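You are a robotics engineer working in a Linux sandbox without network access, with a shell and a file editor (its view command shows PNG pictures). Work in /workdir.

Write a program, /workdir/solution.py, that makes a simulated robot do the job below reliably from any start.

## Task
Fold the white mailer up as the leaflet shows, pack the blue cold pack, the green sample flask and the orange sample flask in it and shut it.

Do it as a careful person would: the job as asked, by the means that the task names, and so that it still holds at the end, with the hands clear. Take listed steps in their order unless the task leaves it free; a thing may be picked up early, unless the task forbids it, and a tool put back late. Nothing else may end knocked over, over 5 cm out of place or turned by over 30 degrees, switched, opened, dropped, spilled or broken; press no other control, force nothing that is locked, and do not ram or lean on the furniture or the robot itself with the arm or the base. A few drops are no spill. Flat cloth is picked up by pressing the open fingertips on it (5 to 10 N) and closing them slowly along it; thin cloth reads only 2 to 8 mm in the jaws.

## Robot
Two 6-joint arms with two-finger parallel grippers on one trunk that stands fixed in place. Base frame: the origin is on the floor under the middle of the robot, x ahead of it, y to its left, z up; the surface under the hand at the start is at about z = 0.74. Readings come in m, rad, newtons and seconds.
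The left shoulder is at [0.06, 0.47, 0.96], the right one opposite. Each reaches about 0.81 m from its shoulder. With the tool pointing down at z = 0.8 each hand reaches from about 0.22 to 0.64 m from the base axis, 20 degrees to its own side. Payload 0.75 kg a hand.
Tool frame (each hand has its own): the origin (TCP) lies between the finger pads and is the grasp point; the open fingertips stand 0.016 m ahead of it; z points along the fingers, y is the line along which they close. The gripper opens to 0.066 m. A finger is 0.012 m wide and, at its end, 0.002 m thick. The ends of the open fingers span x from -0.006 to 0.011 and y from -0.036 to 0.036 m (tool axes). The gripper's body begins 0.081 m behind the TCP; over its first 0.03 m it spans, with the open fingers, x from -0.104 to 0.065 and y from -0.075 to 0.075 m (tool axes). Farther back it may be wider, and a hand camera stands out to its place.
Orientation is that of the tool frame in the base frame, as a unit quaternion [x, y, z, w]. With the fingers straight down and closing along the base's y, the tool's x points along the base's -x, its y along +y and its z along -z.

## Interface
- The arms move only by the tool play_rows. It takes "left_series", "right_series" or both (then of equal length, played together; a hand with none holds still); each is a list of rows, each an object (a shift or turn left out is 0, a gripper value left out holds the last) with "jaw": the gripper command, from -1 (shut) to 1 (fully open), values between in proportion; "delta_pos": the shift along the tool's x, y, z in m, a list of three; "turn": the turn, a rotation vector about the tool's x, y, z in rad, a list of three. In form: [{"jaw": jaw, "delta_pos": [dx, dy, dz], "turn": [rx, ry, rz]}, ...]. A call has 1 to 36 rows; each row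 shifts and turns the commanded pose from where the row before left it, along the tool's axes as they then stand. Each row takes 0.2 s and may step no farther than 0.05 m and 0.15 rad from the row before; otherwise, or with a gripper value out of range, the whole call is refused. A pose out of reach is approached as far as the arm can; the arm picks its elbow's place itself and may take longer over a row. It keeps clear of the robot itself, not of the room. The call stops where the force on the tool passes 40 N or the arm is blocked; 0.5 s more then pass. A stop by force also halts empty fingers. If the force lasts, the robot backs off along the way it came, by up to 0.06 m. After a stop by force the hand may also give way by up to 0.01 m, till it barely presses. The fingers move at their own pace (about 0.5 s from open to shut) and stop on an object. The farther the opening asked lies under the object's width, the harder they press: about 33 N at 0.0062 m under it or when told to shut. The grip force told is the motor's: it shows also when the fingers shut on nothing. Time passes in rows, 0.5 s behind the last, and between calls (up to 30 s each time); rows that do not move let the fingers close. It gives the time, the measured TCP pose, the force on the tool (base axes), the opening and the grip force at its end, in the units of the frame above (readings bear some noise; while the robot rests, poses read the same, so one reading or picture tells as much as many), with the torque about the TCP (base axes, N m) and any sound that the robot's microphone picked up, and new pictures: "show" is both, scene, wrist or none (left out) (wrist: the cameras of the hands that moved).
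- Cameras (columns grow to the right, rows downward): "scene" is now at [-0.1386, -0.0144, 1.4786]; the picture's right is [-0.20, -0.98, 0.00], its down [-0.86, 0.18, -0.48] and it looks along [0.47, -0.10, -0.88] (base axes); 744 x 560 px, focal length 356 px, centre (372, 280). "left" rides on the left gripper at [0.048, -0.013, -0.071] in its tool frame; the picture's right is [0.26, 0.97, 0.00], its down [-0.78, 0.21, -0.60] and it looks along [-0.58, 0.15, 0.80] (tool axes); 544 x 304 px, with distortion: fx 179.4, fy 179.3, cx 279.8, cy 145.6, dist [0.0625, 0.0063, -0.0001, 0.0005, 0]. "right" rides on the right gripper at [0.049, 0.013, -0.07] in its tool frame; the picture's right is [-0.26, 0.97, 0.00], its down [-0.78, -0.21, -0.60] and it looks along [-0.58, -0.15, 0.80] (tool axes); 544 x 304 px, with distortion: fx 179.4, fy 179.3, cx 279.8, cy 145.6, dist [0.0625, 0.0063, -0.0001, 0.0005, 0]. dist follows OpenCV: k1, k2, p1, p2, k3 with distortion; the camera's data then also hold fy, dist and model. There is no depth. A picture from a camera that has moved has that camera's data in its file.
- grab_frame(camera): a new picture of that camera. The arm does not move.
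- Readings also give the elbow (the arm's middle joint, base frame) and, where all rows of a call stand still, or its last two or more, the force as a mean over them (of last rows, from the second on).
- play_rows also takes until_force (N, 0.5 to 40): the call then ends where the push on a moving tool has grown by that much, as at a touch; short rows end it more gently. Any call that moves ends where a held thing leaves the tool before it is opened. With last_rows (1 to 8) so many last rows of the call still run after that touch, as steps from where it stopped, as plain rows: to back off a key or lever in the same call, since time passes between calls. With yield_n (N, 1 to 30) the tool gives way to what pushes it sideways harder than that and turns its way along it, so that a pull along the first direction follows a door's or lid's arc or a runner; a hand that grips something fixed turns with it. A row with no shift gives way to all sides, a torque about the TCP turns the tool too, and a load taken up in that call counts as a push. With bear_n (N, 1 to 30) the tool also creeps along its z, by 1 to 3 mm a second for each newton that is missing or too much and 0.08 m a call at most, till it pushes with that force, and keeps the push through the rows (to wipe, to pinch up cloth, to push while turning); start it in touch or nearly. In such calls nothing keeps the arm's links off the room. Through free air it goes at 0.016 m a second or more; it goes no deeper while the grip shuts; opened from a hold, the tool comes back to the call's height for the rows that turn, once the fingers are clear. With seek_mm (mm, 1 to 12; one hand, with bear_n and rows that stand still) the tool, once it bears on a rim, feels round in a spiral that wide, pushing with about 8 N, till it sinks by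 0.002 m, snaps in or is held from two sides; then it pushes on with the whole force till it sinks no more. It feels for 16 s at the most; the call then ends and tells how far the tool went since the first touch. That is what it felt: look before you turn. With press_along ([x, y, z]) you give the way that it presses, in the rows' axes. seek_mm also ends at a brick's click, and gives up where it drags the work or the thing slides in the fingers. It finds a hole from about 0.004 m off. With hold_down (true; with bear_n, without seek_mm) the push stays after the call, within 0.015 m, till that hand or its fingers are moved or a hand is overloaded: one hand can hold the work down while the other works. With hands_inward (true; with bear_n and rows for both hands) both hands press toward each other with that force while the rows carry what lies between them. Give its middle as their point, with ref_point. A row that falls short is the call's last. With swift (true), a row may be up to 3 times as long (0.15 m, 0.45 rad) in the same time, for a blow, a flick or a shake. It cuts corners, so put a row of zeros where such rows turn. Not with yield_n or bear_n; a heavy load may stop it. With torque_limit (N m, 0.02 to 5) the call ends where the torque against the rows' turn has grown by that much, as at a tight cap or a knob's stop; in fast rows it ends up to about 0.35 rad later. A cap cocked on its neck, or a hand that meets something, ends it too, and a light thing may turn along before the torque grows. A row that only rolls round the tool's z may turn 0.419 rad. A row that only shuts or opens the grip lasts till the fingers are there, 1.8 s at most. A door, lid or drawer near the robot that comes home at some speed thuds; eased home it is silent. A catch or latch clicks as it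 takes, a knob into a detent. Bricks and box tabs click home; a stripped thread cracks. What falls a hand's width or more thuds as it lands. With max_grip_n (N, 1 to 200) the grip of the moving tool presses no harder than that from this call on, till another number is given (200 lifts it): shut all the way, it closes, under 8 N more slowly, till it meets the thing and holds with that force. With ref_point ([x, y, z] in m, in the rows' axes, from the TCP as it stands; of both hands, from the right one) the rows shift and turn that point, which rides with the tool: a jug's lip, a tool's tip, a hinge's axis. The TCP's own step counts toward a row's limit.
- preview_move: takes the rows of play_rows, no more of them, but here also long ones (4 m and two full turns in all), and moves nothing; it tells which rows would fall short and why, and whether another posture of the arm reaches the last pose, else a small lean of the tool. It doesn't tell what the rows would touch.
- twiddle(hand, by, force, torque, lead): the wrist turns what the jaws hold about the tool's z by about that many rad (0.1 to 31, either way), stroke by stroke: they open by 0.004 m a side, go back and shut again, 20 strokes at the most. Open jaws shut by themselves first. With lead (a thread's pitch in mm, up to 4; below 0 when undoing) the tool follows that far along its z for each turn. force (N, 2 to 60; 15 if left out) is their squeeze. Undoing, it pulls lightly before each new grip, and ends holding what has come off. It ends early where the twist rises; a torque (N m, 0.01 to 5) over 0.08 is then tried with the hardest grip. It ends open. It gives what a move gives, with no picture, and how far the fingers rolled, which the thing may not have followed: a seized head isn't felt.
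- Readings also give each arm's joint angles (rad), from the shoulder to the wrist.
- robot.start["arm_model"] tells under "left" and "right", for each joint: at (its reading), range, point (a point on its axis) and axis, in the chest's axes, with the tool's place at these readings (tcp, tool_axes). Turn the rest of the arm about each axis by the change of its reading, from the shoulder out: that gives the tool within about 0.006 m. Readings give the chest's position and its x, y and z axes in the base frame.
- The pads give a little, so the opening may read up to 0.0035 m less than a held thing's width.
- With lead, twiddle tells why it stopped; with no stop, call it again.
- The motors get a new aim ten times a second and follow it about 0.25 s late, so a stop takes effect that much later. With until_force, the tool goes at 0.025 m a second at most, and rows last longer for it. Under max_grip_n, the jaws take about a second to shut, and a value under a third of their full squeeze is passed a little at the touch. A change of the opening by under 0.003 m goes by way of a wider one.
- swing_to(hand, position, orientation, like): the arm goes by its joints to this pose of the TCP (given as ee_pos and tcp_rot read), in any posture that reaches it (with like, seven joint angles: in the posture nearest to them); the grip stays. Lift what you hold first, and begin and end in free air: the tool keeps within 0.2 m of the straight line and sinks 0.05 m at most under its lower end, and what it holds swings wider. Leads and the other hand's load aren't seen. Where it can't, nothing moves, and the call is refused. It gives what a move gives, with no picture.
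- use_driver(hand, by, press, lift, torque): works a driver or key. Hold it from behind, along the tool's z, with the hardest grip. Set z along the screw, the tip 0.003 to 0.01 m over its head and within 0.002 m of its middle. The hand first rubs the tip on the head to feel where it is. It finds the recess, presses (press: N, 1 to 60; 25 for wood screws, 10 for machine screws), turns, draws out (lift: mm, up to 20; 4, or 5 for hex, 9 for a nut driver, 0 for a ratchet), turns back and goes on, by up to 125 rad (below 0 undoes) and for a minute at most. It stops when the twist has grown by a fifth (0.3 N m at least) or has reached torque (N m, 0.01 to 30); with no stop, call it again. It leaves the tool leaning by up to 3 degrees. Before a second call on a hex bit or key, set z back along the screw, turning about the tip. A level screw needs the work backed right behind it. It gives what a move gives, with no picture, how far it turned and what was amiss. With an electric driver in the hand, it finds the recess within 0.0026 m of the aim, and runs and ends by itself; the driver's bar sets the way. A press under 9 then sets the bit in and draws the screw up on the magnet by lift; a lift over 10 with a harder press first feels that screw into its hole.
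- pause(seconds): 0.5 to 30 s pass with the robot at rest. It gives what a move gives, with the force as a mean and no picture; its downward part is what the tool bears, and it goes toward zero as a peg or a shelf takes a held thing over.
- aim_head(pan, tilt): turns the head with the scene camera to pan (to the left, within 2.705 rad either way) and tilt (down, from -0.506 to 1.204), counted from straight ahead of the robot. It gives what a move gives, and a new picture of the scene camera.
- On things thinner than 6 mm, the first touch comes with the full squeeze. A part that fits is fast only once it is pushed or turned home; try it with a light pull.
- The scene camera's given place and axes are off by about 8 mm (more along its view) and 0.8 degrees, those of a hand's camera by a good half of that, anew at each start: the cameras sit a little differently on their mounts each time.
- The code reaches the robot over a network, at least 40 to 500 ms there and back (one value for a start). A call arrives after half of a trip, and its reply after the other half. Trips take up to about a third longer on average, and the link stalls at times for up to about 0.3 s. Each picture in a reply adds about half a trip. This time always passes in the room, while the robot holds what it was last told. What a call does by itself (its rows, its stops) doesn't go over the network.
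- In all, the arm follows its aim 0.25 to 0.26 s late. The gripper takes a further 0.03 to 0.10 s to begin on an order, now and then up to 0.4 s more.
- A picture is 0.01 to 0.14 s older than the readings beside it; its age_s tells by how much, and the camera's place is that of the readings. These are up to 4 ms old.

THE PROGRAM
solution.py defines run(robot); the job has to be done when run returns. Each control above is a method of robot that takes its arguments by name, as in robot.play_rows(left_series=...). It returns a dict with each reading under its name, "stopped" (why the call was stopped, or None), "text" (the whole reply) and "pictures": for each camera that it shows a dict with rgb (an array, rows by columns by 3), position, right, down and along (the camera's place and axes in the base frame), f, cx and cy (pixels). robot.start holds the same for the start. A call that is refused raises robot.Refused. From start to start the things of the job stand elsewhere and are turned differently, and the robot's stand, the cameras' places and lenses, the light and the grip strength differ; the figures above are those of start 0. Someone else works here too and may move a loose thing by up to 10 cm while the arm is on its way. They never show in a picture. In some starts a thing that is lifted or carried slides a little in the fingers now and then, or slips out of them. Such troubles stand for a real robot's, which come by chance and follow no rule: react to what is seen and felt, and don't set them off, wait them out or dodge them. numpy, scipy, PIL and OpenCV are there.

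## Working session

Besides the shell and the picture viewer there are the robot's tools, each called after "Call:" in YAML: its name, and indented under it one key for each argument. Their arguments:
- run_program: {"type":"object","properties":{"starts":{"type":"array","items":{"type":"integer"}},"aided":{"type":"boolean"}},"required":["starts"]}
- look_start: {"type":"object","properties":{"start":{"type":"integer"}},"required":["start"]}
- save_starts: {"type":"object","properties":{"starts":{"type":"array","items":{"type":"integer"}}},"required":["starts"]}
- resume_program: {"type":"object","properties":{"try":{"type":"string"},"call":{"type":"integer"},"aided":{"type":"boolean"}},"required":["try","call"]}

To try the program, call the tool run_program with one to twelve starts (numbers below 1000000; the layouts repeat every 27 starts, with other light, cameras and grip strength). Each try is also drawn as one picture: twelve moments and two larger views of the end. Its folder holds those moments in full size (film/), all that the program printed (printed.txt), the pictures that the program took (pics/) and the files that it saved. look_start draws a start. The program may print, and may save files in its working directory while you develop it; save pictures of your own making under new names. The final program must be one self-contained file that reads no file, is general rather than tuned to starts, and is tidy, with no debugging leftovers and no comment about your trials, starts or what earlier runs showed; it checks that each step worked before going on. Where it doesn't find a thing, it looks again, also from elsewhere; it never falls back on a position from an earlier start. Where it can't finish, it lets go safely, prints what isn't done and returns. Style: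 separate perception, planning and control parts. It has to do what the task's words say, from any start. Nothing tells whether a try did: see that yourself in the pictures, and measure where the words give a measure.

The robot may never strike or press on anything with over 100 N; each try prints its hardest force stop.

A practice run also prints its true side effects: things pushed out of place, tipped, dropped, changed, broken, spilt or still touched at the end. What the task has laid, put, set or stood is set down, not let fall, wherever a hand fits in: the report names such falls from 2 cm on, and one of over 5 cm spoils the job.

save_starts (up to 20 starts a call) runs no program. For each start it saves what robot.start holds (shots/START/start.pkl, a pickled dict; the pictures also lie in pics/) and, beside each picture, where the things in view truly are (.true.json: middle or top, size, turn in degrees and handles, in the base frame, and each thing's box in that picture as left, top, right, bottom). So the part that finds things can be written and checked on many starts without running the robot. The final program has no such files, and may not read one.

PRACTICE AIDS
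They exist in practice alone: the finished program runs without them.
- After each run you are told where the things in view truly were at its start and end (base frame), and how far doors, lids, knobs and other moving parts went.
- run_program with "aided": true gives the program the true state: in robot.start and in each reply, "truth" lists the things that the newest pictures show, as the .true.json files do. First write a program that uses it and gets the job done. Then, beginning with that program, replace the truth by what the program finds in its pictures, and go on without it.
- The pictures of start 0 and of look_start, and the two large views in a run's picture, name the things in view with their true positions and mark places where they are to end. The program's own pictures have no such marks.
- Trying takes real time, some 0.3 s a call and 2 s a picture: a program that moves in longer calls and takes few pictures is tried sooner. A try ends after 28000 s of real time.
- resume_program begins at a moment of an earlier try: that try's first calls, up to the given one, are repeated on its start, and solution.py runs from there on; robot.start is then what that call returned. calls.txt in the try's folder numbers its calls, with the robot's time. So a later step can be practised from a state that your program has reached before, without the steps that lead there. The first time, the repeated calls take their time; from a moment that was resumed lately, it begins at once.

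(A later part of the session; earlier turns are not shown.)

```bash
cd /workdir; cat src/2a_percept.py src/2b_track.py
```

```text
# ----------------------------------------------------------------------------------------
# Perception
# ----------------------------------------------------------------------------------------

def told_pose(picture):
    axes = np.stack([picture["right"], picture["down"], picture["along"]], 1)
    return frame(picture["position"], Rotation.from_matrix(axes).as_matrix())


class View:
    """A picture together with the pose of the camera that took it."""

    def __init__(self, picture, pose):
        self.picture, self.pose = picture, pose
        self.rgb = picture["rgb"].astype(np.float32)
        self.pale = cv2.GaussianBlur(self.rgb.min(2), (0, 0), 0.7)

    def project(self, points, pose=None):
        picture = self.picture
        seen = carry(inverse(self.pose if pose is None else pose), points)
        depth = np.maximum(seen[..., 2], 1e-3)
        x, y = seen[..., 0] / depth, seen[..., 1] / depth
        k1, k2, p1, p2 = picture.get("dist", np.zeros(5))[:4]
        r2 = np.minimum(x * x + y * y, 9)
        gain = 1 + k1 * r2 + k2 * r2 * r2
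        column = x * gain + 2 * p1 * x * y + p2 * (r2 + 2 * x * x)
        row = y * gain + p1 * (r2 + 2 * y * y) + 2 * p2 * x * y
        return np.stack([picture["cx"] + picture["f"] * column - 0.5,
                         picture["cy"] + picture.get("fy", picture["f"]) * row - 0.5], -1)

    def from_above(self, xs, ys, height):
        """The picture laid on a level plane, with rows along xs and columns along ys."""
        grid = np.stack(np.meshgrid(xs, ys, [height], indexing="ij"), -1)[:, :, 0]
        pixels = self.project(grid).astype(np.float32)
        return cv2.remap(self.rgb, pixels[..., 0], pixels[..., 1], cv2.INTER_LINEAR)


def sample(image, pixels):
    return ndimage.map_coordinates(image, [pixels[..., 1], pixels[..., 0]], order=1, cval=np.nan)


def best_offsets(strength, offsets, reach):
    """Per row of edge strengths, the offset of the best edge near the middle and its strength."""
    best = np.clip(np.argmax(strength * np.exp(-0.5 * (offsets / reach) ** 2), 1), 1, len(offsets) - 2)
    before, at, after = (strength[np.arange(len(best)), best + i] for i in (-1, 0, 1))
    bend = before - 2 * at + after
    fine = np.clip(0.5 * (before - after) / np.where(bend < 0, bend, -np.inf), -1, 1)
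    return offsets[best] + fine * (offsets[1] - offsets[0]), at


def fit_edges(project, state, spread, measure, reaches):
    """Fit a state so that the points project(state) fall on edges, in searches that narrow.

    measure(state, reach) gives the edges' pixels, their normals and which of them were found.
    Returns the state, what the edges tell about it (an inverse covariance) and how many fit.
    """
    prior, start = np.diag(1 / np.square(spread)), state
    for reach in reaches:
        edges, normals, found = measure(state, reach)
        scale = max(0.5, reach / 5)
        for _ in range(3):
            pixels = project(state)
            miss = ((edges - pixels) * normals).sum(1)
            slopes = np.stack([((project(state + step) - pixels) * normals).sum(1) / step.sum()
                               for step in np.diag(spread) * 1e-3], 1)
            weight = found / (scale ** 2 + miss ** 2) / 4
            knowledge = slopes.T @ (weight[:, None] * slopes)
            state = state + np.linalg.solve(knowledge + prior, slopes.T @ (weight * miss) - prior @ (state - start))
    return state, knowledge, int((found & (abs(miss) < 1)).sum())


def image_normals(view, points, tangents, outward, pose=None):
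    """The pixels of points on edges, and the edges' normals in the picture on the outward side."""
    pixels = view.project(points, pose)
    along = unit(view.project(points + MM * tangents, pose) - pixels + 1e-9)
    normals = np.stack([along[:, 1], -along[:, 0]], 1)
    side = ((view.project(points + MM * outward, pose) - pixels) * normals).sum(1)
    return pixels, normals * np.where(side < 0, -1, 1)[:, None]


# The corners of a finger in the tool's frame, with y counted from its pad.
FINGER_OUTLINE = [((0.0174, 0.0205, -0.025), (0.0088, 0.0024, 0.017), 14, X),
                  ((0.0088, 0.0001, 0.017), (-0.0009, 0.0001, 0.0169), 6, Z),
                  ((-0.0009, 0.0001, 0.0169), (-0.0194, 0.0052, -0.035), 14, -X)]
OPENING = 0.066


def find_mount(picture, told):
    """A hand camera's true pose in the tool's frame, from where it sees the open fingers."""
    points, tangents, signs = [], [], []
    for side in (1, -1):
        for start, end, count, _ in FINGER_OUTLINE:
            start, end = (np.add(corner, OPENING / 2 * Y) * [1, side, 1] for corner in (start, end))
            shares = np.linspace(0.08, 0.94, count) if count > 6 else np.linspace(0.2, 0.8, count)
            points += [start + share * (end - start) for share in shares]
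            tangents += [unit(end - start)] * count
            signs += [side] * count
    points, tangents, signs = np.array(points), np.array(tangents), np.array(signs)
    view = View(picture, told)

    def outline(step):
        pixels = view.project(points, nudged(told, step))
        along = unit(view.project(points + MM * tangents, nudged(told, step)) - pixels)
        return pixels, np.stack([-along[:, 1], along[:, 0]], 1) * signs[:, None]

    def measure(step, reach):
        pixels, normals = outline(step)
        offsets = np.arange(-reach - 1, reach + 1.1, 0.5)
        line = sample(sharp, pixels[:, None] + offsets[:, None] * normals[:, None])
        offset, strength = best_offsets(np.nan_to_num(line[:, 4:] - line[:, :-4]), offsets[2:-2], np.inf)
        return pixels + offset[:, None] * normals, normals, strength > 15

    sharp = cv2.GaussianBlur(view.rgb[..., 1], (0, 0), 0.7)
    soft = np.log(cv2.GaussianBlur(view.rgb[..., 1], (0, 0), 1.5) + 15)
    steps = np.arange(-0.016, 0.0161, 0.0016)
    shifts = np.stack(np.meshgrid(steps, steps, steps), -1).reshape(-1, 3)
    pixels, normals = view.project(points - shifts[:, None]), outline(np.zeros(6))[1]
    contrast = np.nan_to_num(sample(soft, pixels + 3 * normals) - sample(soft, pixels - 3 * normals))
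    score = np.minimum(contrast, 0.5).mean(1) - np.square(shifts / 0.087).sum(1)
    step = np.r_[shifts[np.argmax(score)], 0, 0, 0]
    step = fit_edges(lambda step: view.project(points, nudged(told, step)), step,
                     [0.01] * 3 + [0.01] * 3, measure, (6, 4, 3, 2))[0]
    return nudged(told, step)


def spot_blank(view):
    """The flat blank's rough place (x, y, yaw) and how well it matches, from a view of the table."""
    cell = 4 * MM
    xs, ys = np.arange(-0.2, 0.9, cell), np.arange(-0.8, 0.6, cell)
    top = view.from_above(xs, ys, TABLE + CARD)
    pale, bright = top.min(2), top.max(2)
    work = np.ix_((xs > 0.22) & (xs < 0.64), abs(ys + 0.15) < 0.4)
    white = np.percentile(pale[work], 90)
    card = (pale > 0.68 * white) & (pale > 0.75 * bright)
    evidence = np.where(card, 1, np.where(bright > 0.4 * white, -1, 0)).astype(np.float32)
    half, best = 88, (-np.inf, None)
    for yaw in range(-60, 61, 3):
        corners = flat_polygon() @ turn(Z, yaw)[:2, :2].T / cell + half
        inside = cv2.fillPoly(np.zeros((2 * half + 1,) * 2, np.float32), [np.int32(corners[:, ::-1].round())], 1)
        pattern = 2 * inside - cv2.dilate(inside, np.ones((13, 13)))
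        score = cv2.matchTemplate(evidence, pattern, cv2.TM_CCORR) / abs(pattern).sum()
        row, column = np.unravel_index(score.argmax(), score.shape)
        if score[row, column] > best[0]:
            best = score[row, column], np.array([xs[row + half], ys[column + half], yaw])
    return best[1], best[0]


def sight_on_blank(view, place, reaches):
    """The camera's pose as the flat blank's outline shows it: pose, inverse covariance, edge count."""
    points, outward = flat_edges()
    points, outward = carry(on_table(place), points), outward @ turn(Z, place[2]).T
    white, bright = np.percentile(view.pale, 97), view.rgb.max(2)

    def measure(step, reach):
        pixels, normals = image_normals(view, points, np.cross(outward, Z), outward, nudged(view.pose, step))
        offsets = np.arange(-reach - 3, reach + 3.1, 0.5)
        lines = pixels[:, None] + offsets[:, None] * normals[:, None]
        pale = sample(view.pale, lines)
        card_on_table = (pale[:, :-12] > 0.55 * white) & (sample(bright, lines)[:, 12:] > 0.36 * white)
        drop = np.nan_to_num((pale[:, 4:-8] - pale[:, 8:-4]) * card_on_table)
        offset, strength = best_offsets(drop, offsets[6:-6], reach)
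        return pixels + offset[:, None] * normals, normals, strength > 0.1 * white

    step, knowledge, count = fit_edges(lambda step: view.project(points, nudged(view.pose, step)), np.zeros(6),
                                       [0.008] * 3 + [0.05] * 3, measure, reaches)
    return nudged(view.pose, step), knowledge, count


class Survey:
    """Finds both arms' errors, the scene camera's pose and the blank's place from sights on the blank."""

    def __init__(self, chains, mounts, scene_pose, place):
        self.chains, self.mounts, self.told_scene, self.first_place = chains, mounts, scene_pose, place
        self.place, self.scene_pose, self.sights = place, scene_pose, []
        arm = Chain.ERROR_SPREAD
        self.spread = np.r_[0.05, 0.05, 10, [0.008] * 3, [0.014] * 3, arm, arm]
        self.state = np.zeros(len(self.spread))

    def add(self, camera, q, pose, knowledge):
        """Take in a camera's pose that was sighted with the blank at its present estimate."""
        play = np.zeros(6) if camera == "scene" else np.square([0.9 * MM] * 3 + [0.004] * 3)
        covariance = np.linalg.inv(knowledge + np.eye(6)) + np.diag(play)
        weights = np.linalg.cholesky(np.linalg.inv(covariance)).T
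        self.sights.append((camera, q, inverse(on_table(self.place)) @ pose, weights))
        self.state = optimize.least_squares(self.misses, self.state, loss="soft_l1", f_scale=2).x
        self.place, self.scene_pose, errors = self._unpack(self.state)
        for hand in HANDS:
            self.chains[hand].error = errors[hand]

    def _unpack(self, state):
        values = state * self.spread
        errors = dict(zip(HANDS, np.split(values[9:], 2)))
        return self.first_place + values[:3], nudged(self.told_scene, values[3:9]), errors

    def misses(self, state):
        place, scene_pose, errors = self._unpack(state)
        misses = [state]
        for camera, q, relative, weights in self.sights:
            pose = scene_pose
            if camera != "scene":
                pose = self.chains[camera].true_pose(q, errors[camera]) @ self.mounts[camera]
            misses.append(weights @ gap(on_table(place) @ relative, pose))
        return np.concatenate(misses)


# The robot's own plate, which hides the near edge of the table.
PLATE = np.array([[x, y, 0.83] for x in (0.0, 0.172) for y in (-0.6, 0.6)])


def cover(view, bodies):
    """The mask of the pixels that convex bodies cover."""
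    mask = np.zeros(view.pale.shape, np.uint8)
    pixels = np.int32(np.clip(view.project(np.vstack(bodies)), -4000, 4000) * 8)
    for corners in np.split(pixels, np.cumsum([len(body) for body in bodies])[:-1]):
        cv2.fillConvexPoly(mask, cv2.convexHull(corners), 1, cv2.LINE_8, 3)
    return mask


def silhouette(view, mailer):
    return cover(view, [mailer.corners(panel) for panel in PANELS])


def total(image, mask):
    return cv2.mean(image, mask)[0] * cv2.countNonZero(mask)


def grown(mask, pixels):
    """A mask grown by some pixels, or shrunk if they are negative."""
    disc = cv2.getStructuringElement(cv2.MORPH_ELLIPSE, (2 * abs(pixels) + 1,) * 2)
    return (cv2.dilate if pixels > 0 else cv2.erode)(np.uint8(mask), disc) > 0


def climb(score, state, spread, free=slice(None)):
    """Try steps of each free value in turn, ever finer, and keep what scores best."""
    best = score(state)
    for steps in ((0.5, 1, 1.5, 2, 2.5), (0.25, 0.5, 1), (0.12, 0.25, 0.5), (0.06, 0.12)):
        for axis in np.diag(spread)[free]:
            trials = [state + sign * step * axis for step in steps for sign in (1, -1)]
            scores = [score(trial) for trial in trials]
            if max(scores) > best:
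                best, state = max(scores), trials[np.argmax(scores)]
    return state


class Palette:
    """How one camera shows card and table, learnt from a view of the flat blank."""

    def __init__(self, view, blank):
        inside = silhouette(view, blank)
        card = grown(inside, -3) & (view.pale > 0.6 * np.percentile(view.pale[inside > 0], 90))
        self.white = np.median(view.rgb[card], 0)
        tints = self.tints(view)
        around = grown(inside, 16) & ~grown(inside, 6) & (np.linalg.norm(tints, axis=-1) > 0.1) & ~self.dark(view)
        self.table, self.table_level = np.median(tints[around], 0), np.percentile(view.rgb[around][:, 1], 70)

    def tints(self, view):
        """Red and blue against green, counted from the card's; shading leaves them alone."""
        soft = np.log(cv2.GaussianBlur(view.rgb, (0, 0), 0.9) / np.float32(self.white) + 0.02)
        return soft[..., ::2] - soft[..., 1:2]

    def dark(self, view):
        return (view.rgb / np.float32(self.white)).max(2) < 0.33

    def card(self, view):
        """Per pixel 1 for card, -1 for the room and 0 for what is dark or gaudy."""
        off = np.linalg.norm(self.tints(view), axis=-1) / np.linalg.norm(self.table)
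        return np.where(self.dark(view) | grown(off > 1.9, 2), 0, np.clip((0.62 - off) / 0.2, -1, 1))

    def bare(self, view):
        """The mask of the pixels that show the table."""
        dim = cv2.GaussianBlur(view.rgb[..., 1], (0, 0), 0.7) < 1.3 * self.table_level
        return dim & (np.linalg.norm(self.tints(view) - self.table, axis=-1) < 0.5 * np.linalg.norm(self.table))

    def coloured(self, view, hue):
        tints = self.tints(view)
        along = tints @ np.float32(unit(hue))
        return (along > 0.33) & (along > 0.92 * np.linalg.norm(tints, axis=-1)) & ~self.dark(view)


def spot_item(view, palette, item, base=0.0):
    """The place of an item that lies at a height above the table, or None if it is not in plain view."""
    coloured, bare, dark = palette.coloured(view, item.hue), palette.bare(view), palette.dark(view)
    evidence = np.select([coloured, bare, dark], [1, -1, 0], 0.4).astype(np.float32)
    count, _, boxes, middles = cv2.connectedComponentsWithStats(np.uint8(grown(grown(coloured, 5), -5)))
    xs, ys = np.arange(0.15, 0.72, 4 * MM), np.arange(-0.6, 0.28, 4 * MM)
    grid = np.stack(np.meshgrid(xs, ys, [TABLE + base + item.height]), -1).reshape(-1, 3)
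    pixels, found = view.project(grid), [(0.0, None)]

    def mask(place):
        return cover(view, item.bodies(place, base))

    def score(place):
        return total(evidence, mask(place))

    for blob in range(1, count):
        gaps = np.linalg.norm(pixels - middles[blob], axis=1)
        middle = grid[np.argmin(gaps), :2]
        if gaps.min() > 8 or not 0.1 < boxes[blob, cv2.CC_STAT_AREA] / max(mask([*middle, 0]).sum(), 1) < 1.8:
            continue
        place = max((climb(score, np.r_[middle, yaw], [0.01, 0.01, 10]) for yaw in range(0, 360, 60)), key=score)
        place = climb(score, place, [0.003, 0.003, 4])
        inside = mask(place) > 0
        spill = coloured[grown(inside, 8) & ~grown(inside, 3)].sum() / inside.sum()
        corners = view.project(np.vstack(item.bodies(place, base)))
        framed = (corners > -4).all() and (corners < np.add(inside.shape[::-1], 4)).all()
        spot_item.match.append([round(float(x),2) for x in (coloured[inside].mean(),bare[inside].mean(),dark[inside].mean(),spill)])
        if framed and coloured[inside].mean() > item.least_colour and (bare | dark)[inside].mean() < 0.3 and spill < 0.1:
            found.append((evidence[inside].mean(), place))
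    return max(found, key=lambda entry: entry[0])[1]


class Tracker:
    """Follows the mailer's place and folds in the scene camera's pictures."""

    def __init__(self, view, arms, palette, blank):
        """Note from a view of the flat blank what else in the room looks like card."""
        self.palette, self.clutter = palette, False
        self.clutter = grown(grown(self.evidence(view, arms) > 0.5, -1) & ~grown(silhouette(view, blank), 6), 5)

    def evidence(self, view, arms):
        hidden = grown(cover(view, [PLATE, *arms]), 2)
        return np.where(hidden | self.clutter, 0, self.palette.card(view)).astype(np.float32)

    def locate(self, view, arms, guess, doubts):
        """The mailer as the view shows it, and the share of the card that this leaves unexplained.

        doubts tells how far the guess may be off: in mm under "place", else in degrees by crease.
        """
        evidence, creases = self.evidence(view, arms), list(guess.folds)
        slack = doubts.get("place", 6)
        spread = np.array([slack * MM, slack * MM, slack / 2.5] + [doubts.get(crease, 1.2) for crease in creases])
        first = np.r_[guess.place, [guess.folds[crease] for crease in creases]]

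        def build(state):
            return Mailer(state[:3], zip(creases, state[3:]))

        def score(state):
            return total(evidence, silhouette(view, build(state))) - 8 * np.square((state - first) / spread).sum()

        state = climb(score, first, spread, spread > np.r_[3 * MM, 3 * MM, 1, [4] * len(creases)])
        for reach in (4, 2.5, 2):
            state = self._fit_rims(view, evidence, build, state, first, spread, reach)
        mailer = build(state)
        return mailer, self.misfit(evidence, silhouette(view, mailer))

    @staticmethod
    def misfit(evidence, inside):
        missing = (evidence[grown(inside, -2)] < -0.5).sum()
        extra = (grown(evidence > 0.5, -1) & grown(inside, 25) & ~grown(inside, 2)).sum()
        return (missing + extra) / max((evidence[inside > 0] > 0.5).sum(), 1)

    def _fit_rims(self, view, evidence, build, state, first, spread, reach):
        """Move the state so that the panels' visible rims fall on the picture's edges."""
        mailer, eye = build(state), view.pose[:3, 3]
        facing = {panel: np.sign(carry(inverse(mailer.pose(panel)), eye)[2]) for panel in PANELS}

        def rims(mailer, lift=1.0):
            return np.vstack([carry(mailer.pose(panel), RIMS[panel][0] + lift * facing[panel] * CARD / 2 * Z)
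                              for panel in PANELS])

        outward = np.vstack([RIMS[panel][1] @ mailer.pose(panel)[:3, :3].T for panel in PANELS])
        upward = np.vstack([np.tile(mailer.pose(panel)[:3, 2], (len(RIMS[panel][0]), 1)) for panel in PANELS])
        points, tangents = rims(mailer), np.cross(outward, upward)
        pixels, normals = image_normals(view, points, tangents, outward)
        away = unit(np.cross(tangents, points - eye))
        away *= np.sign((away * outward).sum(1))[:, None]
        facing_us = abs((unit(points - eye) * upward).sum(1)) > 0.12
        visible = (mailer.first_hits(eye, points - 5 * MM * away) > 0.96) & (mailer.first_hits(eye, points) > 0.992)
        behind = np.minimum(*(mailer.first_hits(eye, points + step * MM * away) for step in (5, 11)))

        offsets = np.arange(-reach - 3, reach + 3.1, 0.5)
        lines = pixels[:, None] + offsets[:, None] * normals[:, None]
        pale, kind = sample(view.pale, lines), np.nan_to_num(sample(evidence, lines))
        drop = np.nan_to_num(pale[:, 4:-8] - pale[:, 8:-4])
        on_card, beyond = kind[:, :-12] > 0.3, kind[:, 12:]
        alone = np.isinf(behind)
        strength = np.where(alone[:, None], drop * (beyond < -0.3), abs(drop) * (beyond > 0.3)) * on_card
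        offset, strength = best_offsets(strength, offsets[6:-6], reach)
        trust = np.where(alone, 1, 0.4 * (behind > 1.012)) * (visible & facing_us & (strength > 0.06 * self.palette.white.min()))
        edges, lift = pixels + offset[:, None] * normals, np.where(alone, 1, 0)[:, None]

        def misses(state):
            mailer = build(state)
            return ((edges - view.project(lift * rims(mailer) + (1 - lift) * rims(mailer, 0))) * normals).sum(1)

        slopes = np.stack([misses(state) - misses(state + step) for step in np.diag(spread) * 0.01], 1) * 100
        for _ in range(4):
            miss = misses(state)
            weight = trust / (max(0.5, reach / 4) ** 2 + miss ** 2) / 4
            pull = slopes.T @ (weight * miss) - (state - first) / spread
            state = state + spread * np.linalg.solve(slopes.T @ (weight[:, None] * slopes) + np.eye(len(state)), pull)
        self.debug = edges, trust, alone, pixels
        return state
```

```bash
cd /workdir; cat dev/harness.py; cat dev/mk.sh dev/dry.py dev/off.py dev/l.sh
```

```text
# ------------------------------------------------------------------ dev harness
import sys, os, pickle, time
np.set_printoptions(precision=1, suppress=True, linewidth=220)
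SHORT={'front wall':'F','back wall':'B','left front ear':'LFe','right front ear':'RFe','left back ear':'LBe','right back ear':'RBe','left outer wall':'Lo','left wall top':'Lt','left inner wall':'Li','right outer wall':'Ro','right wall top':'Rt','right inner wall':'Ri','lid':'lid','left lid wing':'Lw','right lid wing':'Rw','tuck flap':'flap'}
def tstr(r):
    T={t['name']:t for t in r.get('truth',[])}; s=''
    if 'white mailer' in T: m=T['white mailer']; s=f"base {m['centre']} yaw {wrap(m['yaw']+90):.0f} tilt {m['tilt']} |"
    for k,v in SHORT.items():
        t=T.get('white mailer '+k)
        if t and abs(t['now'])>=0.5: s+=f" {v}={t['now']:.0f}"
    return s
PIV={'left outer wall':(0,93),'right outer wall':(0,-93),'back wall':(59,0),'front wall':(-59,0)}
def tplace(r):
    T={t['name']:t for t in r.get('truth',[])}; m=T['white mailer']; A=[(0,0)]; B=[m['centre'][:2]]
    for k,v in PIV.items():
        if 'white mailer '+k in T: A.append(v); B.append(T['white mailer '+k]['pivot'][:2])
    A=np.array(A)*MM; B=np.array(B); a=A-A.mean(0); b=B-B.mean(0)
    yaw=np.degrees(np.arctan2((a[:,0]*b[:,1]-a[:,1]*b[:,0]).sum(),(a*b).sum())) if len(A)>2 else wrap(m['yaw']+90)
    return np.r_[B.mean(0)-turn(Z,yaw)[:2,:2]@A.mean(0),yaw]
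class Proxy:
    def __init__(s,robot,n=0): s._r=robot; s.start=robot.start; s.Refused=robot.Refused; s.n=n; s.job=None; s.last=robot.start; s.shots=[]; s.quiet=False
    def __getattr__(s,name):
        f=getattr(s._r,name)
        def call(**k):
            r=f(**k); s.n+=1; s.last=r
            if name=='preview_move': return r
            o=f"#{s.n} t{r.get('time_s',0):.0f} {name[:4]}"
            if s.job and name=='play_rows':
                for h,a in s.job.rig.arms.items():
                    if h+'_series' in k:
                        a.take(r); e=gap(a.goal,a.pose)
                        o+=f" {h[0].upper()}{len(k[h+'_series'])} tip {(a.tip-[0,0,TABLE])*1e3} err {(a.tip-carry(a.goal,TIP))*1e3} {np.degrees(np.linalg.norm(e[3:])):.1f}d F {a.force.round()} w {a.width*1e3:.1f}"+(f" je {((a.q-a.goal_q)*1e3).round().astype(int)} lag {((a.aim_q-a.q)*1e3).round().astype(int)}" if getattr(s,'jv',0) else '')
            if r.get('pictures'):
                o+=' '+','.join(r['pictures'])+' '+tstr(r)
                if s.job:
                    for a in s.job.rig.arms.values():
                        if 'time_s' in r: a.take(r)
                    rig=s.job.rig
                    for c,p in r['pictures'].items():
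                        rec=dict(n=s.n,cam=c,pic=p,pose=rig.scene_pose if c=='scene' else rig.arms[c].pose@rig.mounts[c],truth=r.get('truth'),arms={h:(a.pose,a.width,a.q) for h,a in rig.arms.items()},gauge=getattr(s.job,'gauge',None))
                        pickle.dump(rec,open(f'shot{s.n:03d}_{c}.pkl','wb'))
            if not s.quiet or r.get('stopped'): print(o,r.get('stopped') or '',*[l for l in r['text'].split('\n') if any(w in l for w in ('sound','short','click','heard','thud'))],flush=True)
            return r
        return call
def begin(robot,ck=None):
    sys.stdout=open('log.txt','w')
    px=Proxy(robot)
    if ck is None: job=Job(px)
    else:
        d=pickle.load(open(ck,'rb')); px.n=d['n']; job=Job.__new__(Job); job.__dict__.update(d['job'])
        rig=job.rig=Rig.__new__(Rig); rig.__dict__.update(d['rig']); rig.robot=px; rig.arms={}
        for h in HANDS:
            a=rig.arms[h]=Arm.__new__(Arm); a.__dict__.update(d['arms'][h]); a.chain=Chain.__new__(Chain); a.chain.__dict__.update(d['chains'][h])
        for a in rig.arms.values():
            if not hasattr(a,'pushing_point'): a.pushing_point=TIP
            if not hasattr(a,'sent_q'): a.sent_q=a.aim_q
            if not hasattr(a,'torque'): a.torque=O
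            if not hasattr(a,'lead'): a.lead=np.zeros(6); a.push=np.zeros(3); a.loaded_q=a.goal_q
        job.left,job.right=rig.arms['left'],rig.arms['right']; 'time_s' in robot.start and rig.take(robot.start)
    px.job=job; return job
def checkpoint(job,tag=''):
    rig=job.rig; n=rig.robot.n; plain=lambda o,*no:{k:v for k,v in o.__dict__.items() if k not in no}
    pickle.dump(dict(n=n,job=plain(job,'rig','left','right'),rig=plain(rig,'robot','arms','reply'),arms={h:plain(a,'chain') for h,a in rig.arms.items()},chains={h:plain(a.chain) for h,a in rig.arms.items()}),open(f'ck{n}.pkl','wb'))
    print('== checkpoint',n,tag,flush=True)
def peek(job,cam='scene'):
    """picture + truth; sets job.place from the truth"""
    v=job.rig.view(cam); r=job.rig.robot.last
    if any(t['name']=='white mailer' for t in r.get('truth',[])):
        if getattr(job,'gauge',None) is None: job.gauge=on_table(job.place)@inverse(on_table(tplace(r)))
        T=job.gauge@on_table(tplace(r)); job.place=np.r_[T[:2,3],np.degrees(np.arctan2(T[1,0],T[0,0]))]
    return v
def B(job,u,v,w=0): return carry(on_table(job.place),np.array([u,v,w])*MM)
def HP(job,u,v,w,heading=0,lean=0,toward=0,point=TIP): return hand_pose(B(job,u,v,w),heading+job.place[2],lean,toward+job.place[2],point)
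O=np.zeros(3)
def truetip(job,a):
    v=peek(job,a.hand); P,k,n=sight_on_blank(v,job.place,(10,6,4,3,3)); T=P@inverse(job.rig.mounts[a.hand])
    print('   seen tips',carry(inverse(on_table(job.place))@T,[TIP+Y*a.width/2,TIP-Y*a.width/2]).ravel()*1e3,'model',carry(inverse(on_table(job.place))@a.pose,[TIP+Y*a.width/2,TIP-Y*a.width/2]).ravel()*1e3,n)
def pol(t,r,h=59,s=1,off=0):
    """(u,w) of a point r from a hinge at u=s*h, folded by t, off mm outside the card's middle"""
    c,n=np.cos(np.radians(t)),np.sin(np.radians(t)); return s*(h+r*c+off*n),1.5+r*n-off*c
def ang(job):
    T={t['name']:t for t in job.rig.robot.last.get('truth',[])}
    return {v:T['white mailer '+k]['now'] for k,v in SHORT.items() if 'white mailer '+k in T}
def sync(job):
    r=job.rig.robot.last
    if any(t['name']=='white mailer' for t in r.get('truth',[])):
        T=job.gauge@on_table(tplace(r)); job.place=np.r_[T[:2,3],np.degrees(np.arctan2(T[1,0],T[0,0]))]
def inb(job,p): return carry(inverse(on_table(job.place)),p)*1e3
def chain(h,ls,angs):
    a=np.radians(np.cumsum(angs)); return np.array([h+np.dot(ls,np.cos(a)),1.5+np.dot(ls,np.sin(a))])
def pad(arm,side): return TIP+side*Y*arm.width/2
def reporter(job,arm,keys,other=None):
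    rig=job.rig; rig.robot.quiet=True
    def rep(tag='',pt=TIP,cam='scene',play=True,a=arm,keys=keys,**opt):
        s=any(x.rows for x in rig.arms.values()) and rig.play(**opt); F=a.force; t=job.heard=rig.reply.get('text',''); peek(job,cam); A=ang(job)
        print(f'#{rig.robot.n}',tag,s or '','pl',job.place*[1e3,1e3,1],'tip',inb(job,carry(a.pose,pt)),'goal',inb(job,carry(a.goal,pt)),' '.join(f'{k}={A.get(k)}' for k in keys),'F',F.round(),f'w{a.width*1e3:.0f}',*[l for l in t.split('\n') if any(w in l for w in ('sound','short','click','heard','thud'))],flush=True)
        assert not s
    return rep
def rolled(job,u,v,w,heading,lu,lv,point=TIP):
    """fingers lean by lu toward -u, then by lv toward +v"""
    Rm=turn(Z,job.place[2])@turn(X,lv)@turn(Y,lu)@turn(Z,heading)@DOWN
    return frame(B(job,u,v,w)-Rm@point,Rm)

def hold(job,arm,u,v,heading,lean,toward,P=15):
    arm.swing(HP(job,u,v,60,heading,lean,toward),jaw=1).line(HP(job,u,v,15,heading,lean,toward)).line(HP(job,u,v,3,heading,lean,toward),.05).shift(O,push=-P*Z,rows=2)
def unhold(arm,h=.08): arm.shift(O,push=O).shift(h*Z)
def press(job,arm,P,tol=3,n=4):
    for _ in range(n):
        if abs(arm.force[2]-P)<tol and not arm.rows: break
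        if not arm.rows: arm.shift(O,push=arm.push-Z*np.clip(.85*(P-arm.force[2]),-12,12))
        assert not job.rig.play()
def tips(job,arm,tag=''):
    y=Y*max(arm.width,0)/2
    print(' ',tag,'tips',inb(job,carry(arm.pose,TIP+y)),inb(job,carry(arm.pose,TIP-y)),'goal w',inb(job,carry(arm.goal,[TIP+y,TIP-y]))[:,2],'F',arm.force.round(),'T',(np.array(job.rig.reply[arm.hand+'_wrist_torque'])*100).round(),'push',arm.push.round(),f'w{arm.width*1e3:.1f}',flush=True)
def pry(job,arm,key,u,v,inward,width,heading,P,C,angles,look=True):
    rig=job.rig; d=turn(Z,inward)@X; side=np.sign((turn(Z,heading)@Y)@d); far=TIP-side*Y*.033; near=TIP+side*Y*.033
    at=lambda s,w,lean: HP(job,u+s*d[0],v+s*d[1],w,heading,lean,inward,far)
    arm.swing(at(-5,40,5),jaw=1).line(at(-5,6,5)); rig.move(within=.002)
    arm.pushing_point=far
    arm.line(at(-5,0,5),.04); press(job,arm,8,3); floor=carry(arm.pose,far)[2]
    arm.line(at(4,0,5),.04); rig.play()
    lag=(carry(arm.pose,far)-carry(arm.goal,far))*[1,1,0]
    D=turn(Z,job.place[2])@d; axis=np.cross(Z,D)
    arm.line(about(carry(arm.goal,far)+lag,axis,2.4)@shifted(arm.goal,lag*.7+(floor-TABLE+.0005)*Z)); arm.pushing_point=near*.8+far*.2; arm.shift(O,push=-P*Z*.8,rows=2)
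    for _ in range(4):
        press(job,arm,P,4); hf=carry(arm.pose,far)[2]-floor; hn=carry(arm.pose,near)[2]-floor
        if hf<.0002 and hn<.0028: break
        arm.line(about(carry(arm.goal,TIP),axis,np.degrees((max(hn-.0024,0)-max(hf,0))/.066))@arm.goal)
    arm.wait(2,jaw=-1); rig.play(max_grip_n=C); tips(job,arm,f'closed, floor {(floor-TABLE)*1e3:.1f}'); arm.pushing_point=near
    base=arm.goal; hinge=carry(base,far)+D*width*MM+1*MM*Z; t0=0; t=0
    for t in angles if arm.width>.05 else ():
        more=arm.push-Z*np.clip(.8*(P-arm.force[2]),-10,10)
        for tt in np.linspace(t0,t,int(abs(t-t0)/6)+2)[1:]: arm.line(about(hinge,axis,tt)@base,push=more)
        s=rig.play(); t0=t; look and peek(job,arm.hand if look=='hand' else 'scene'); a=ang(job).get(key,np.nan); r=np.radians(a)
        h=(carry(arm.pose,TIP-side*Y*arm.width/2)[2]-floor)*1e3
        print(f'    t={t} {key}={a} slip {(h-(width*np.sin(r)+1.5-1.5*np.cos(r)))/np.cos(r):.2f} w {arm.width*1e3:.1f} F {arm.force.round()} hand {np.degrees(np.arcsin((arm.pose[:3,1]*-side)[2])):.1f} near {inb(job,carry(arm.pose,TIP+side*Y*arm.width/2))} pl {job.place*[1e3,1e3,1]} push {arm.push[2]:.0f} g {rig.reply[arm.hand+"_gripper_force"]}',s or '',flush=True)
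        if arm.width<.05 or s: break
    ok=arm.width>.05
    arm.wait(1,jaw=1).shift(-.006*(turn(axis,t)@D)).shift(O,push=O).shift(.03*Z); arm.pushing_point=TIP
    arm.line(shifted(about(hinge,axis,min(t,20))@base,.08*Z)); rig.play(max_grip_n=200); peek(job); print(f'#{rig.robot.n} pried',job.place*[1e3,1e3,1],tstr(rig.robot.last),flush=True)
    return ok

LONG={'F':'front','B':'back','LFe':'left front ear','RFe':'right front ear','LBe':'left back ear','RBe':'right back ear','Lo':'left outer','Lt':'left top','Li':'left inner','Ro':'right outer','Rt':'right top','Ri':'right inner','lid':'lid','Lw':'left wing','Rw':'right wing','flap':'flap'}
def M(job,**f):
    """mailer model from the last truth"""
    job.folds={**getattr(job,'folds',{}),**ang(job)}
    return Mailer(job.place,{LONG[k]:v for k,v in {**job.folds,**f}.items()})
def _box(x,y,d,st=6):
    g=[np.linspace(a,b,int((b-a)/st)+2) for a,b in (x,y,d)]; P=np.stack(np.meshgrid(*g,indexing='ij'),-1).reshape(-1,3)
    P=P[((P==P.min(0))|(P==P.max(0))).any(1)]; return np.c_[P[:,:2],17-P[:,2]]*MM
def _finger():
    P=[]
    for d in np.arange(0,90,3.):
        h=min(5+22*d/67,27); c=4*max(0,1-d/67); t=min(2.4+25.6*d/62,28)
        P.append(_box((c-h,c+h),(0,t),(d,d+.01),4))
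    return np.vstack(P)
_F=_finger(); _BODY={'rail':_box((-23,23),(-75,75),(89,117)),'cube':_box((40,63),(-25,25),(87,107)),'mount':_box((-120,-23),(-25,25),(107,152)),'wrist':_box((-32,32),(-32,32),(117,240),8)}
def cloud(pose,width):
    f=_F+Y*max(width,0)/2
    return {k:carry(pose,p) for k,p in {'f+':f,'f-':f*[1,-1,1],**_BODY}.items()}
def clear(m,pose,width,lim=6,tag=None):
    out=[]
    for part,p in cloud(pose,width).items():
        h=(p[:,2].min()-TABLE)*1e3
        if h<(lim if part[0]=='f' else 25): out.append(f'{part}/table {h:.0f}')
        pl=np.maximum(p[:,0]-.167,p[:,2]-.83).min()*1e3
        if pl<15: out.append(f'{part}/PLATE {pl:.0f}')
        if p[:,1].min()<-.57: out.append(f'{part}/WALL {p[:,1].min():.3f}')
        for name in PANELS:
            d=m.distance(name,p).min()*1e3
            if d<lim: out.append(f'{part}/{name} {d:.0f}')
    if tag is not None: print('   clear',tag,'; '.join(out))
    return out
def on_panel(m,panel,u,v,w,z,y,point=TIP):
    """tool pose with its point at (u,v,w) of a panel, tool z and y given in the panel's flat axes"""
    z=unit(z); y=unit(np.array(y)-z*np.dot(y,z)); Rm=np.stack([np.cross(y,z),y,z],1)
    return m.pose(panel)@frame(np.array([u,v,w])*MM-Rm@point,Rm)

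def SD(s): return 'left' if s>0 else 'right'
def bent(job,s,t,o=0): return Mailer(job.place,{SD(s)+' top':t/2,SD(s)+' inner':t/2,SD(s)+' outer':o})
def scoop(job,a,s,rep,P=8,t=42,r=48):
    out=TIP+s*Y*.033; pl=job.place.copy(); T=on_table(pl); V=T[:3,1]*s; rig=job.rig
    at=lambda v,w,lean: hand_pose(carry(T,np.array([0,s*v,w])*MM),pl[2],lean,pl[2]-s*90,out)
    g=hand_pose(Mailer(pl,{SD(s)+' top':t/2,SD(s)+' inner':t/2}).point(0,s*(175+r),1.5,SD(s)+' inner'),pl[2],90-t,pl[2]-s*90)
    a.line(at(257,6,28)); rig.move(within=.003); a.pushing_point=out
    a.line(at(257,0,28),.04).shift(O,push=-4*Z); press(job,a,P,2.5); floor=(carry(a.pose,out)[2]-TABLE)*1e3
    a.line(at(246,floor,28),.04,push=a.push-V*3); rep('at edge',out)
    a.line(at(243,12,36),.04,push=-V*2); rep('up',out)
    a.line(g,.04,push=-V*1); rep('in',out); a.pushing_point=TIP
    a.wait(1,jaw=0).wait(1,jaw=-1).shift(O,push=O); rep('shut',max_grip_n=200)
    return g
def pinch(job,a,m,panel,u,v,z,y,depth=45,width=.04,swing=True):
    g=on_panel(m,panel,u,v,1.5,z,y); pre=shifted(g,-depth*MM*g[:3,2])
    (a.swing if swing else a.line)(pre,jaw=jaw_for(width)); a.line(g,.1); job.rig.move(within=.004); a.wait(2,jaw=-1); assert not job.rig.play(max_grip_n=200)
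    return g
def stickB(job,t,back=0,rr=None):
    a=np.radians(np.interp(t,(20,60,90,120,150),(-10,10,30,50,70))); r=np.interp(t,(60,120),(225,160)); v=np.interp(t,(60,120),(-50,-30))
    m=Mailer(job.place,{'back':t}); z=np.array([0,np.cos(a),np.sin(a)]); P=m.pose('back')
    return on_panel(m,'back',59+r,v-back,-8,z,P[:3,:3].T@-(on_table(job.place)[:3,0]))

def edge_h(job,s):
    A=ang(job); k=SD(s)[0].upper(); m=Mailer(job.place,{SD(s)+' outer':A.get(k+'o',0),SD(s)+' top':A.get(k+'t',0),SD(s)+' inner':A.get(k+'i',0)})
    return (m.point(0,s*248.5,0,SD(s)+' inner')[2]-TABLE)*1e3
def flick(job,a,s,C,angles,rep,lean=10,P=9,deg=4,u=0,first=True):
    rig=job.rig; out=TIP+s*Y*.033; D=-s*on_table(job.place)[:3,1]; place=job.place.copy()
    def at(t,r=155.5,w=0):
        p=Mailer(place,{SD(s)+' outer':t}).point(u,s*(93+r),w,SD(s)+' outer')
        return hand_pose(p,place[2],lean,place[2]-s*90,out)
    if first: a.swing(at(0,162,40),jaw=1)
    a.line(at(0,162,6)); rig.move(within=.003); a.pushing_point=out
    a.line(at(0,162,0),.04).shift(O,push=-4*Z); press(job,a,P,2.5); floor=carry(a.pose,out)[2]-TABLE
    a.line(at(0,155.5,floor*1e3),.04,push=a.push+D*(C+2)); rep('at edge',out); t0=0
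    for t in angles:
        for tt in np.linspace(t0,t,int(abs(t-t0)/deg)+2)[1:]:
            a.line(at(tt,155.5,floor*1e3),push=turn(np.cross(D,Z),-tt)@D*C)
        t0=t; rep(t,out); print('      depth',edge_h(job,s)-(carry(a.pose,out)[2]-TABLE-floor)*1e3)
    a.line(at(t,158,floor*1e3),push=O,rows=3).line(at(t,166,floor*1e3),.05); rep('off',out); print('      gap',edge_h(job,s))
def cs(d): return np.cos(np.radians(d)),np.sin(np.radians(d))
def tipped(place,deg): return about(carry(on_table(place),[.059,0,0]),on_table(place)[:3,1],deg)
def truthp(job,name): return [t['centre'] for t in job.rig.robot.last.get('truth',[]) if name in t['name']]
def noseup(S,p,lift=0): return on_table(S)@frame([-.05*p/45,0,lift])@about(np.array([.3165,0,0]),Y,p)
def gF(S,f,p,v=-35,a=0,r=42):
    c,n=cs(a); return noseup(S,p)@inverse(on_table(S))@on_panel(Mailer(S,{'front':f}),'front',-59-r,v,1.5,(c,n,0),-Z)
def handle(S,t,s=1,r=48,u=0): return hand_pose(Mailer(S,{SD(s)+' top':t/2,SD(s)+' inner':t/2}).point(u,s*(175+r),1.5,SD(s)+' inner'),S[2],90-t,S[2]-s*90)
def nosedown(S,deg): return about(carry(on_table(S),[-.134,0,0]),on_table(S)[:3,1],-deg)
def gF(S,f,p,v=-40,a=0,r=42,y=Z):
    c,n=cs(a); return tipped(S,p)@on_panel(Mailer(S,{'front':f}),'front',-59-r,v,1.5,(c,n,0),y)
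def st(job): print('     ',tstr(job.rig.robot.last),flush=True)
def ear_pose(job,s,wall,t,r=42,w=22,lean=45,bear=15,base=None,heading=None):
    """shut fingertips pushing an ear's outer face; wall=+1 back, -1 front"""
    pl=job.place if base is None else base; c,n=cs(t); off=5
    u=wall*(59-r*n+off*c); v=s*(90+r*c+off*n); toward=-s*(90+wall*bear)
    hd=toward if heading is None else heading
    return hand_pose(carry(on_table(pl),np.array([u,v,w])*MM),pl[2]+hd,lean,pl[2]+toward)
EAR={1:((-30,20,60,100,140),(46,42,32,30,32),(0,0,0,-15,-40)),-1:((-30,20,60,100,140),(32,32,30,28,30),(8,8,0,-10,-25))}
def ear2(job,s,wall,t,base=None,r=43,w=22):
    ts,ls,bs=EAR[wall]; return ear_pose(job,s,wall,t,r,np.interp(t,(40,100),(w-4,w+8)),np.interp(t,ts,ls),np.interp(t,ts,bs),base)
EAR={1:((-30,20,60,100,140),(42,40,34,32,32),(0,0,-5,-20,-35)),-1:((-30,20,60,100,140),(30,30,30,30,30),(0,0,0,0,-10))}
EW={1:.044,-1:.0}
def ear2(job,s,wall,t,base=None,r=43,w=22):
    ts,ls,bs=EAR[wall]; p=ear_pose(job,s,wall,t,r,np.interp(t,(40,100),(w-4,w+8)),np.interp(t,ts,ls),np.interp(t,ts,bs),base)
    return p@frame(-Y*EW[wall]/2*wall*s)
EAR={1:((-30,20,60,100,140),(50,50,48,46,44),(5,0,-12,-20,-28)),-1:((-30,20,60,100,140),(32,32,32,35,38),(0,0,0,0,-5))}
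def ear2(job,s,wall,t,base=None,r=43,w=27):
    ts,ls,bs=EAR[wall]; return ear_pose(job,s,wall,t,r,w,np.interp(t,ts,ls),np.interp(t,ts,bs),base)
def do_ear(job,a,s,wall,dwell=5,top=143):
    key=SD(s)[0].upper()+'FB'[wall>0]+'e'; rep=reporter(job,a,(key,'F','B','lid')); pl=job.place.copy(); f=lambda t,**k: ear2(job,s,wall,t,pl,**k)
    t0=-40; out=on_table(pl)[:3,1]*s
    a.line(shifted(f(t0),.04*Z+.06*out),jaw=-1).line(f(t0)); rep('start')
    for t in (20,60,100,125,top):
        for tt in np.linspace(t0,t,4)[1:]: a.line(f(tt),.08)
        t0=t; rep(t); clear(M(job),a.pose,0,3,tag=t)
    job.rig.robot.pause(seconds=dwell)
    a.line(f(110)).line(f(70,r=50)).shift(.05*Z+.06*out); rep('rest'); st(job)
def roll_pose(S,s,v,w,lean,width,u=0):
    return hand_pose(carry(on_table(S),np.array([u,s*v,w])*MM),S[2]+180,lean,S[2]-s*90,TIP+s*Y*width*MM/2)
def arc(deg,r,c=(93,1.5)): return c[0]+r*np.cos(np.radians(deg)),c[1]+r*np.sin(np.radians(deg))
def roll_pose(S,s,v,w,lean,width,hd=180,u=0):
    return hand_pose(carry(on_table(S),np.array([u,s*v,w])*MM),S[2]-s*hd,lean,S[2]-s*90,TIP+s*Y*width*MM/2)
def stickB(job,t,back=0,S=None):
    S=job.place if S is None else S
    a=np.radians(np.interp(t,(20,60,85,105,125),(-10,10,35,55,70))); r=np.interp(t,(60,85,105,125),(225,190,130,60)); v=np.interp(t,(60,120),(-50,-20))
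    m=Mailer(S,{'back':t}); z=np.array([-np.interp(t,(105,150),(0,.35)),np.cos(a),np.sin(a)])*[-1,1,1]*[-1,1,1]; P=m.pose('back')
    return on_panel(m,'back',59+r,v-back,-6,z,P[:3,:3].T@-(on_table(S)[:3,0]))
cat > tmp/last_r.py
cat src/[0-9]*_*.py dev/harness.py dev/steps.py tmp/last_r.py > solution.py
n=$(ls -d runs/* | tail -1 | sed 's/runs.//;s/_.*//'); cat dev/steps.py tmp/last_r.py > tmp/hist/after_$n.py
[ "$1" = n ] || python3 dev/dry.py
"""kinematic dry run of solution.py from a checkpoint: catches errors and unreachable poses"""
import sys,os,traceback,pickle,re,numpy as np
os.makedirs('/workdir/tmp/dry',exist_ok=True); os.chdir('/workdir/tmp/dry')
src=open('/workdir/solution.py').read(); G={'__name__':'sol','DRY':True}; exec(compile(src,'solution.py','exec'),G)
out=sys.stdout
class Fake:
    class Refused(Exception): pass
    def __init__(s): s.start={}; s.q=None; s.t=0; s.w={'left':.066,'right':.066}; s.pics=pickle.load(open('/workdir/shots/13/start.pkl','rb'))['pictures']
    def reply(s,pics=()):
        r={'time_s':s.t,'stopped':None,'text':'','pictures':{c:s.pics[c] for c in pics}}
        for h,a in s.job.rig.arms.items():
            P=a.chain.read_pose(a.goal_q); q=np.zeros(7); q[[0,1,3,4,5,6]]=a.goal_q
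            r.update({h+'_gripper_force':0,h+'_ee_pos':P[:3,3],h+'_tcp_rot':G['Rotation'].from_matrix(P[:3,:3]).as_quat(),h+'_joint angles':q,h+'_ft_force':-a.push,h+'_wrist_torque':[0,0,0],h+'_grip_width':s.w[h]})
        return r
    def play_rows(s,**k):
        for h in ('left','right'):
            for r in k.get(h+'_series',[]):
                if 'jaw' in r: s.w[h]=.06 if k.get('max_grip_n',200)<20 else (r['jaw']+1)*.033
        s.t+=.2*len(k.get('left_series') or k['right_series'])+.7; return s.reply()
    def pause(s,seconds): s.t+=seconds; return s.reply()
    def grab_frame(s,camera): return {'pictures':{camera:s.pics[camera]},'text':''}
_step=G['Arm']._step
def step(a,q,jaw=None):
    lim=min((q-a.chain.limits[:,0]).min(),(a.chain.limits[:,1]-q).min())
    if abs(q[4])<.28 or lim<.08: print('  ! singular/limit',a.hand,'call',f.job.rig.robot.n+1,q.round(2).tolist(),file=out)
    _step(a,q,jaw)
G['Arm']._step=step
f=Fake(); b=G['begin']
def begin(robot,ck=None):
    f.job=b(robot,ck); return f.job
G['begin']=begin
try: G['run'](f); print('dry ok, sim s',round(f.t),file=out)
except Exception: print(''.join(traceback.format_exc().splitlines(True)[-7:]),file=out)
"""offline access to the code with a checkpoint's calibration"""
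import sys,pickle,numpy as np,glob
src=''.join(open(f).read() for f in sorted(glob.glob('/workdir/src/[0-9]*_*.py')))+open('/workdir/dev/harness.py').read()+open('/workdir/dev/steps.py').read()
exec(compile(src,'all','exec'),globals())
d=pickle.load(open('/workdir/runs/053_start13/ck85.pkl','rb')); CH={}
for h in HANDS: CH[h]=Chain.__new__(Chain); CH[h].__dict__.update(d['chains'][h])
def sols(h,pose):
    c=CH[h]; out=[]; reach=pose[:3,3]-.2*pose[:3,2]-c.shoulder; hd=np.arctan2(reach[1],reach[0])*c.axes[0][2]
    for r4 in (-1.5,0,1.5):
        for p in (-1,1):
            for r6 in (-2,0,2):
                q,m=c.joints(pose,np.array([hd,.4,1.3,r4,p,r6]))
                if m<.001 and q[2]>0 and not any(abs(q-o).max()<.05 for o in out): out.append(q)
    return out
cat $(ls -d /workdir/runs/* | tail -1)/log.txt
```

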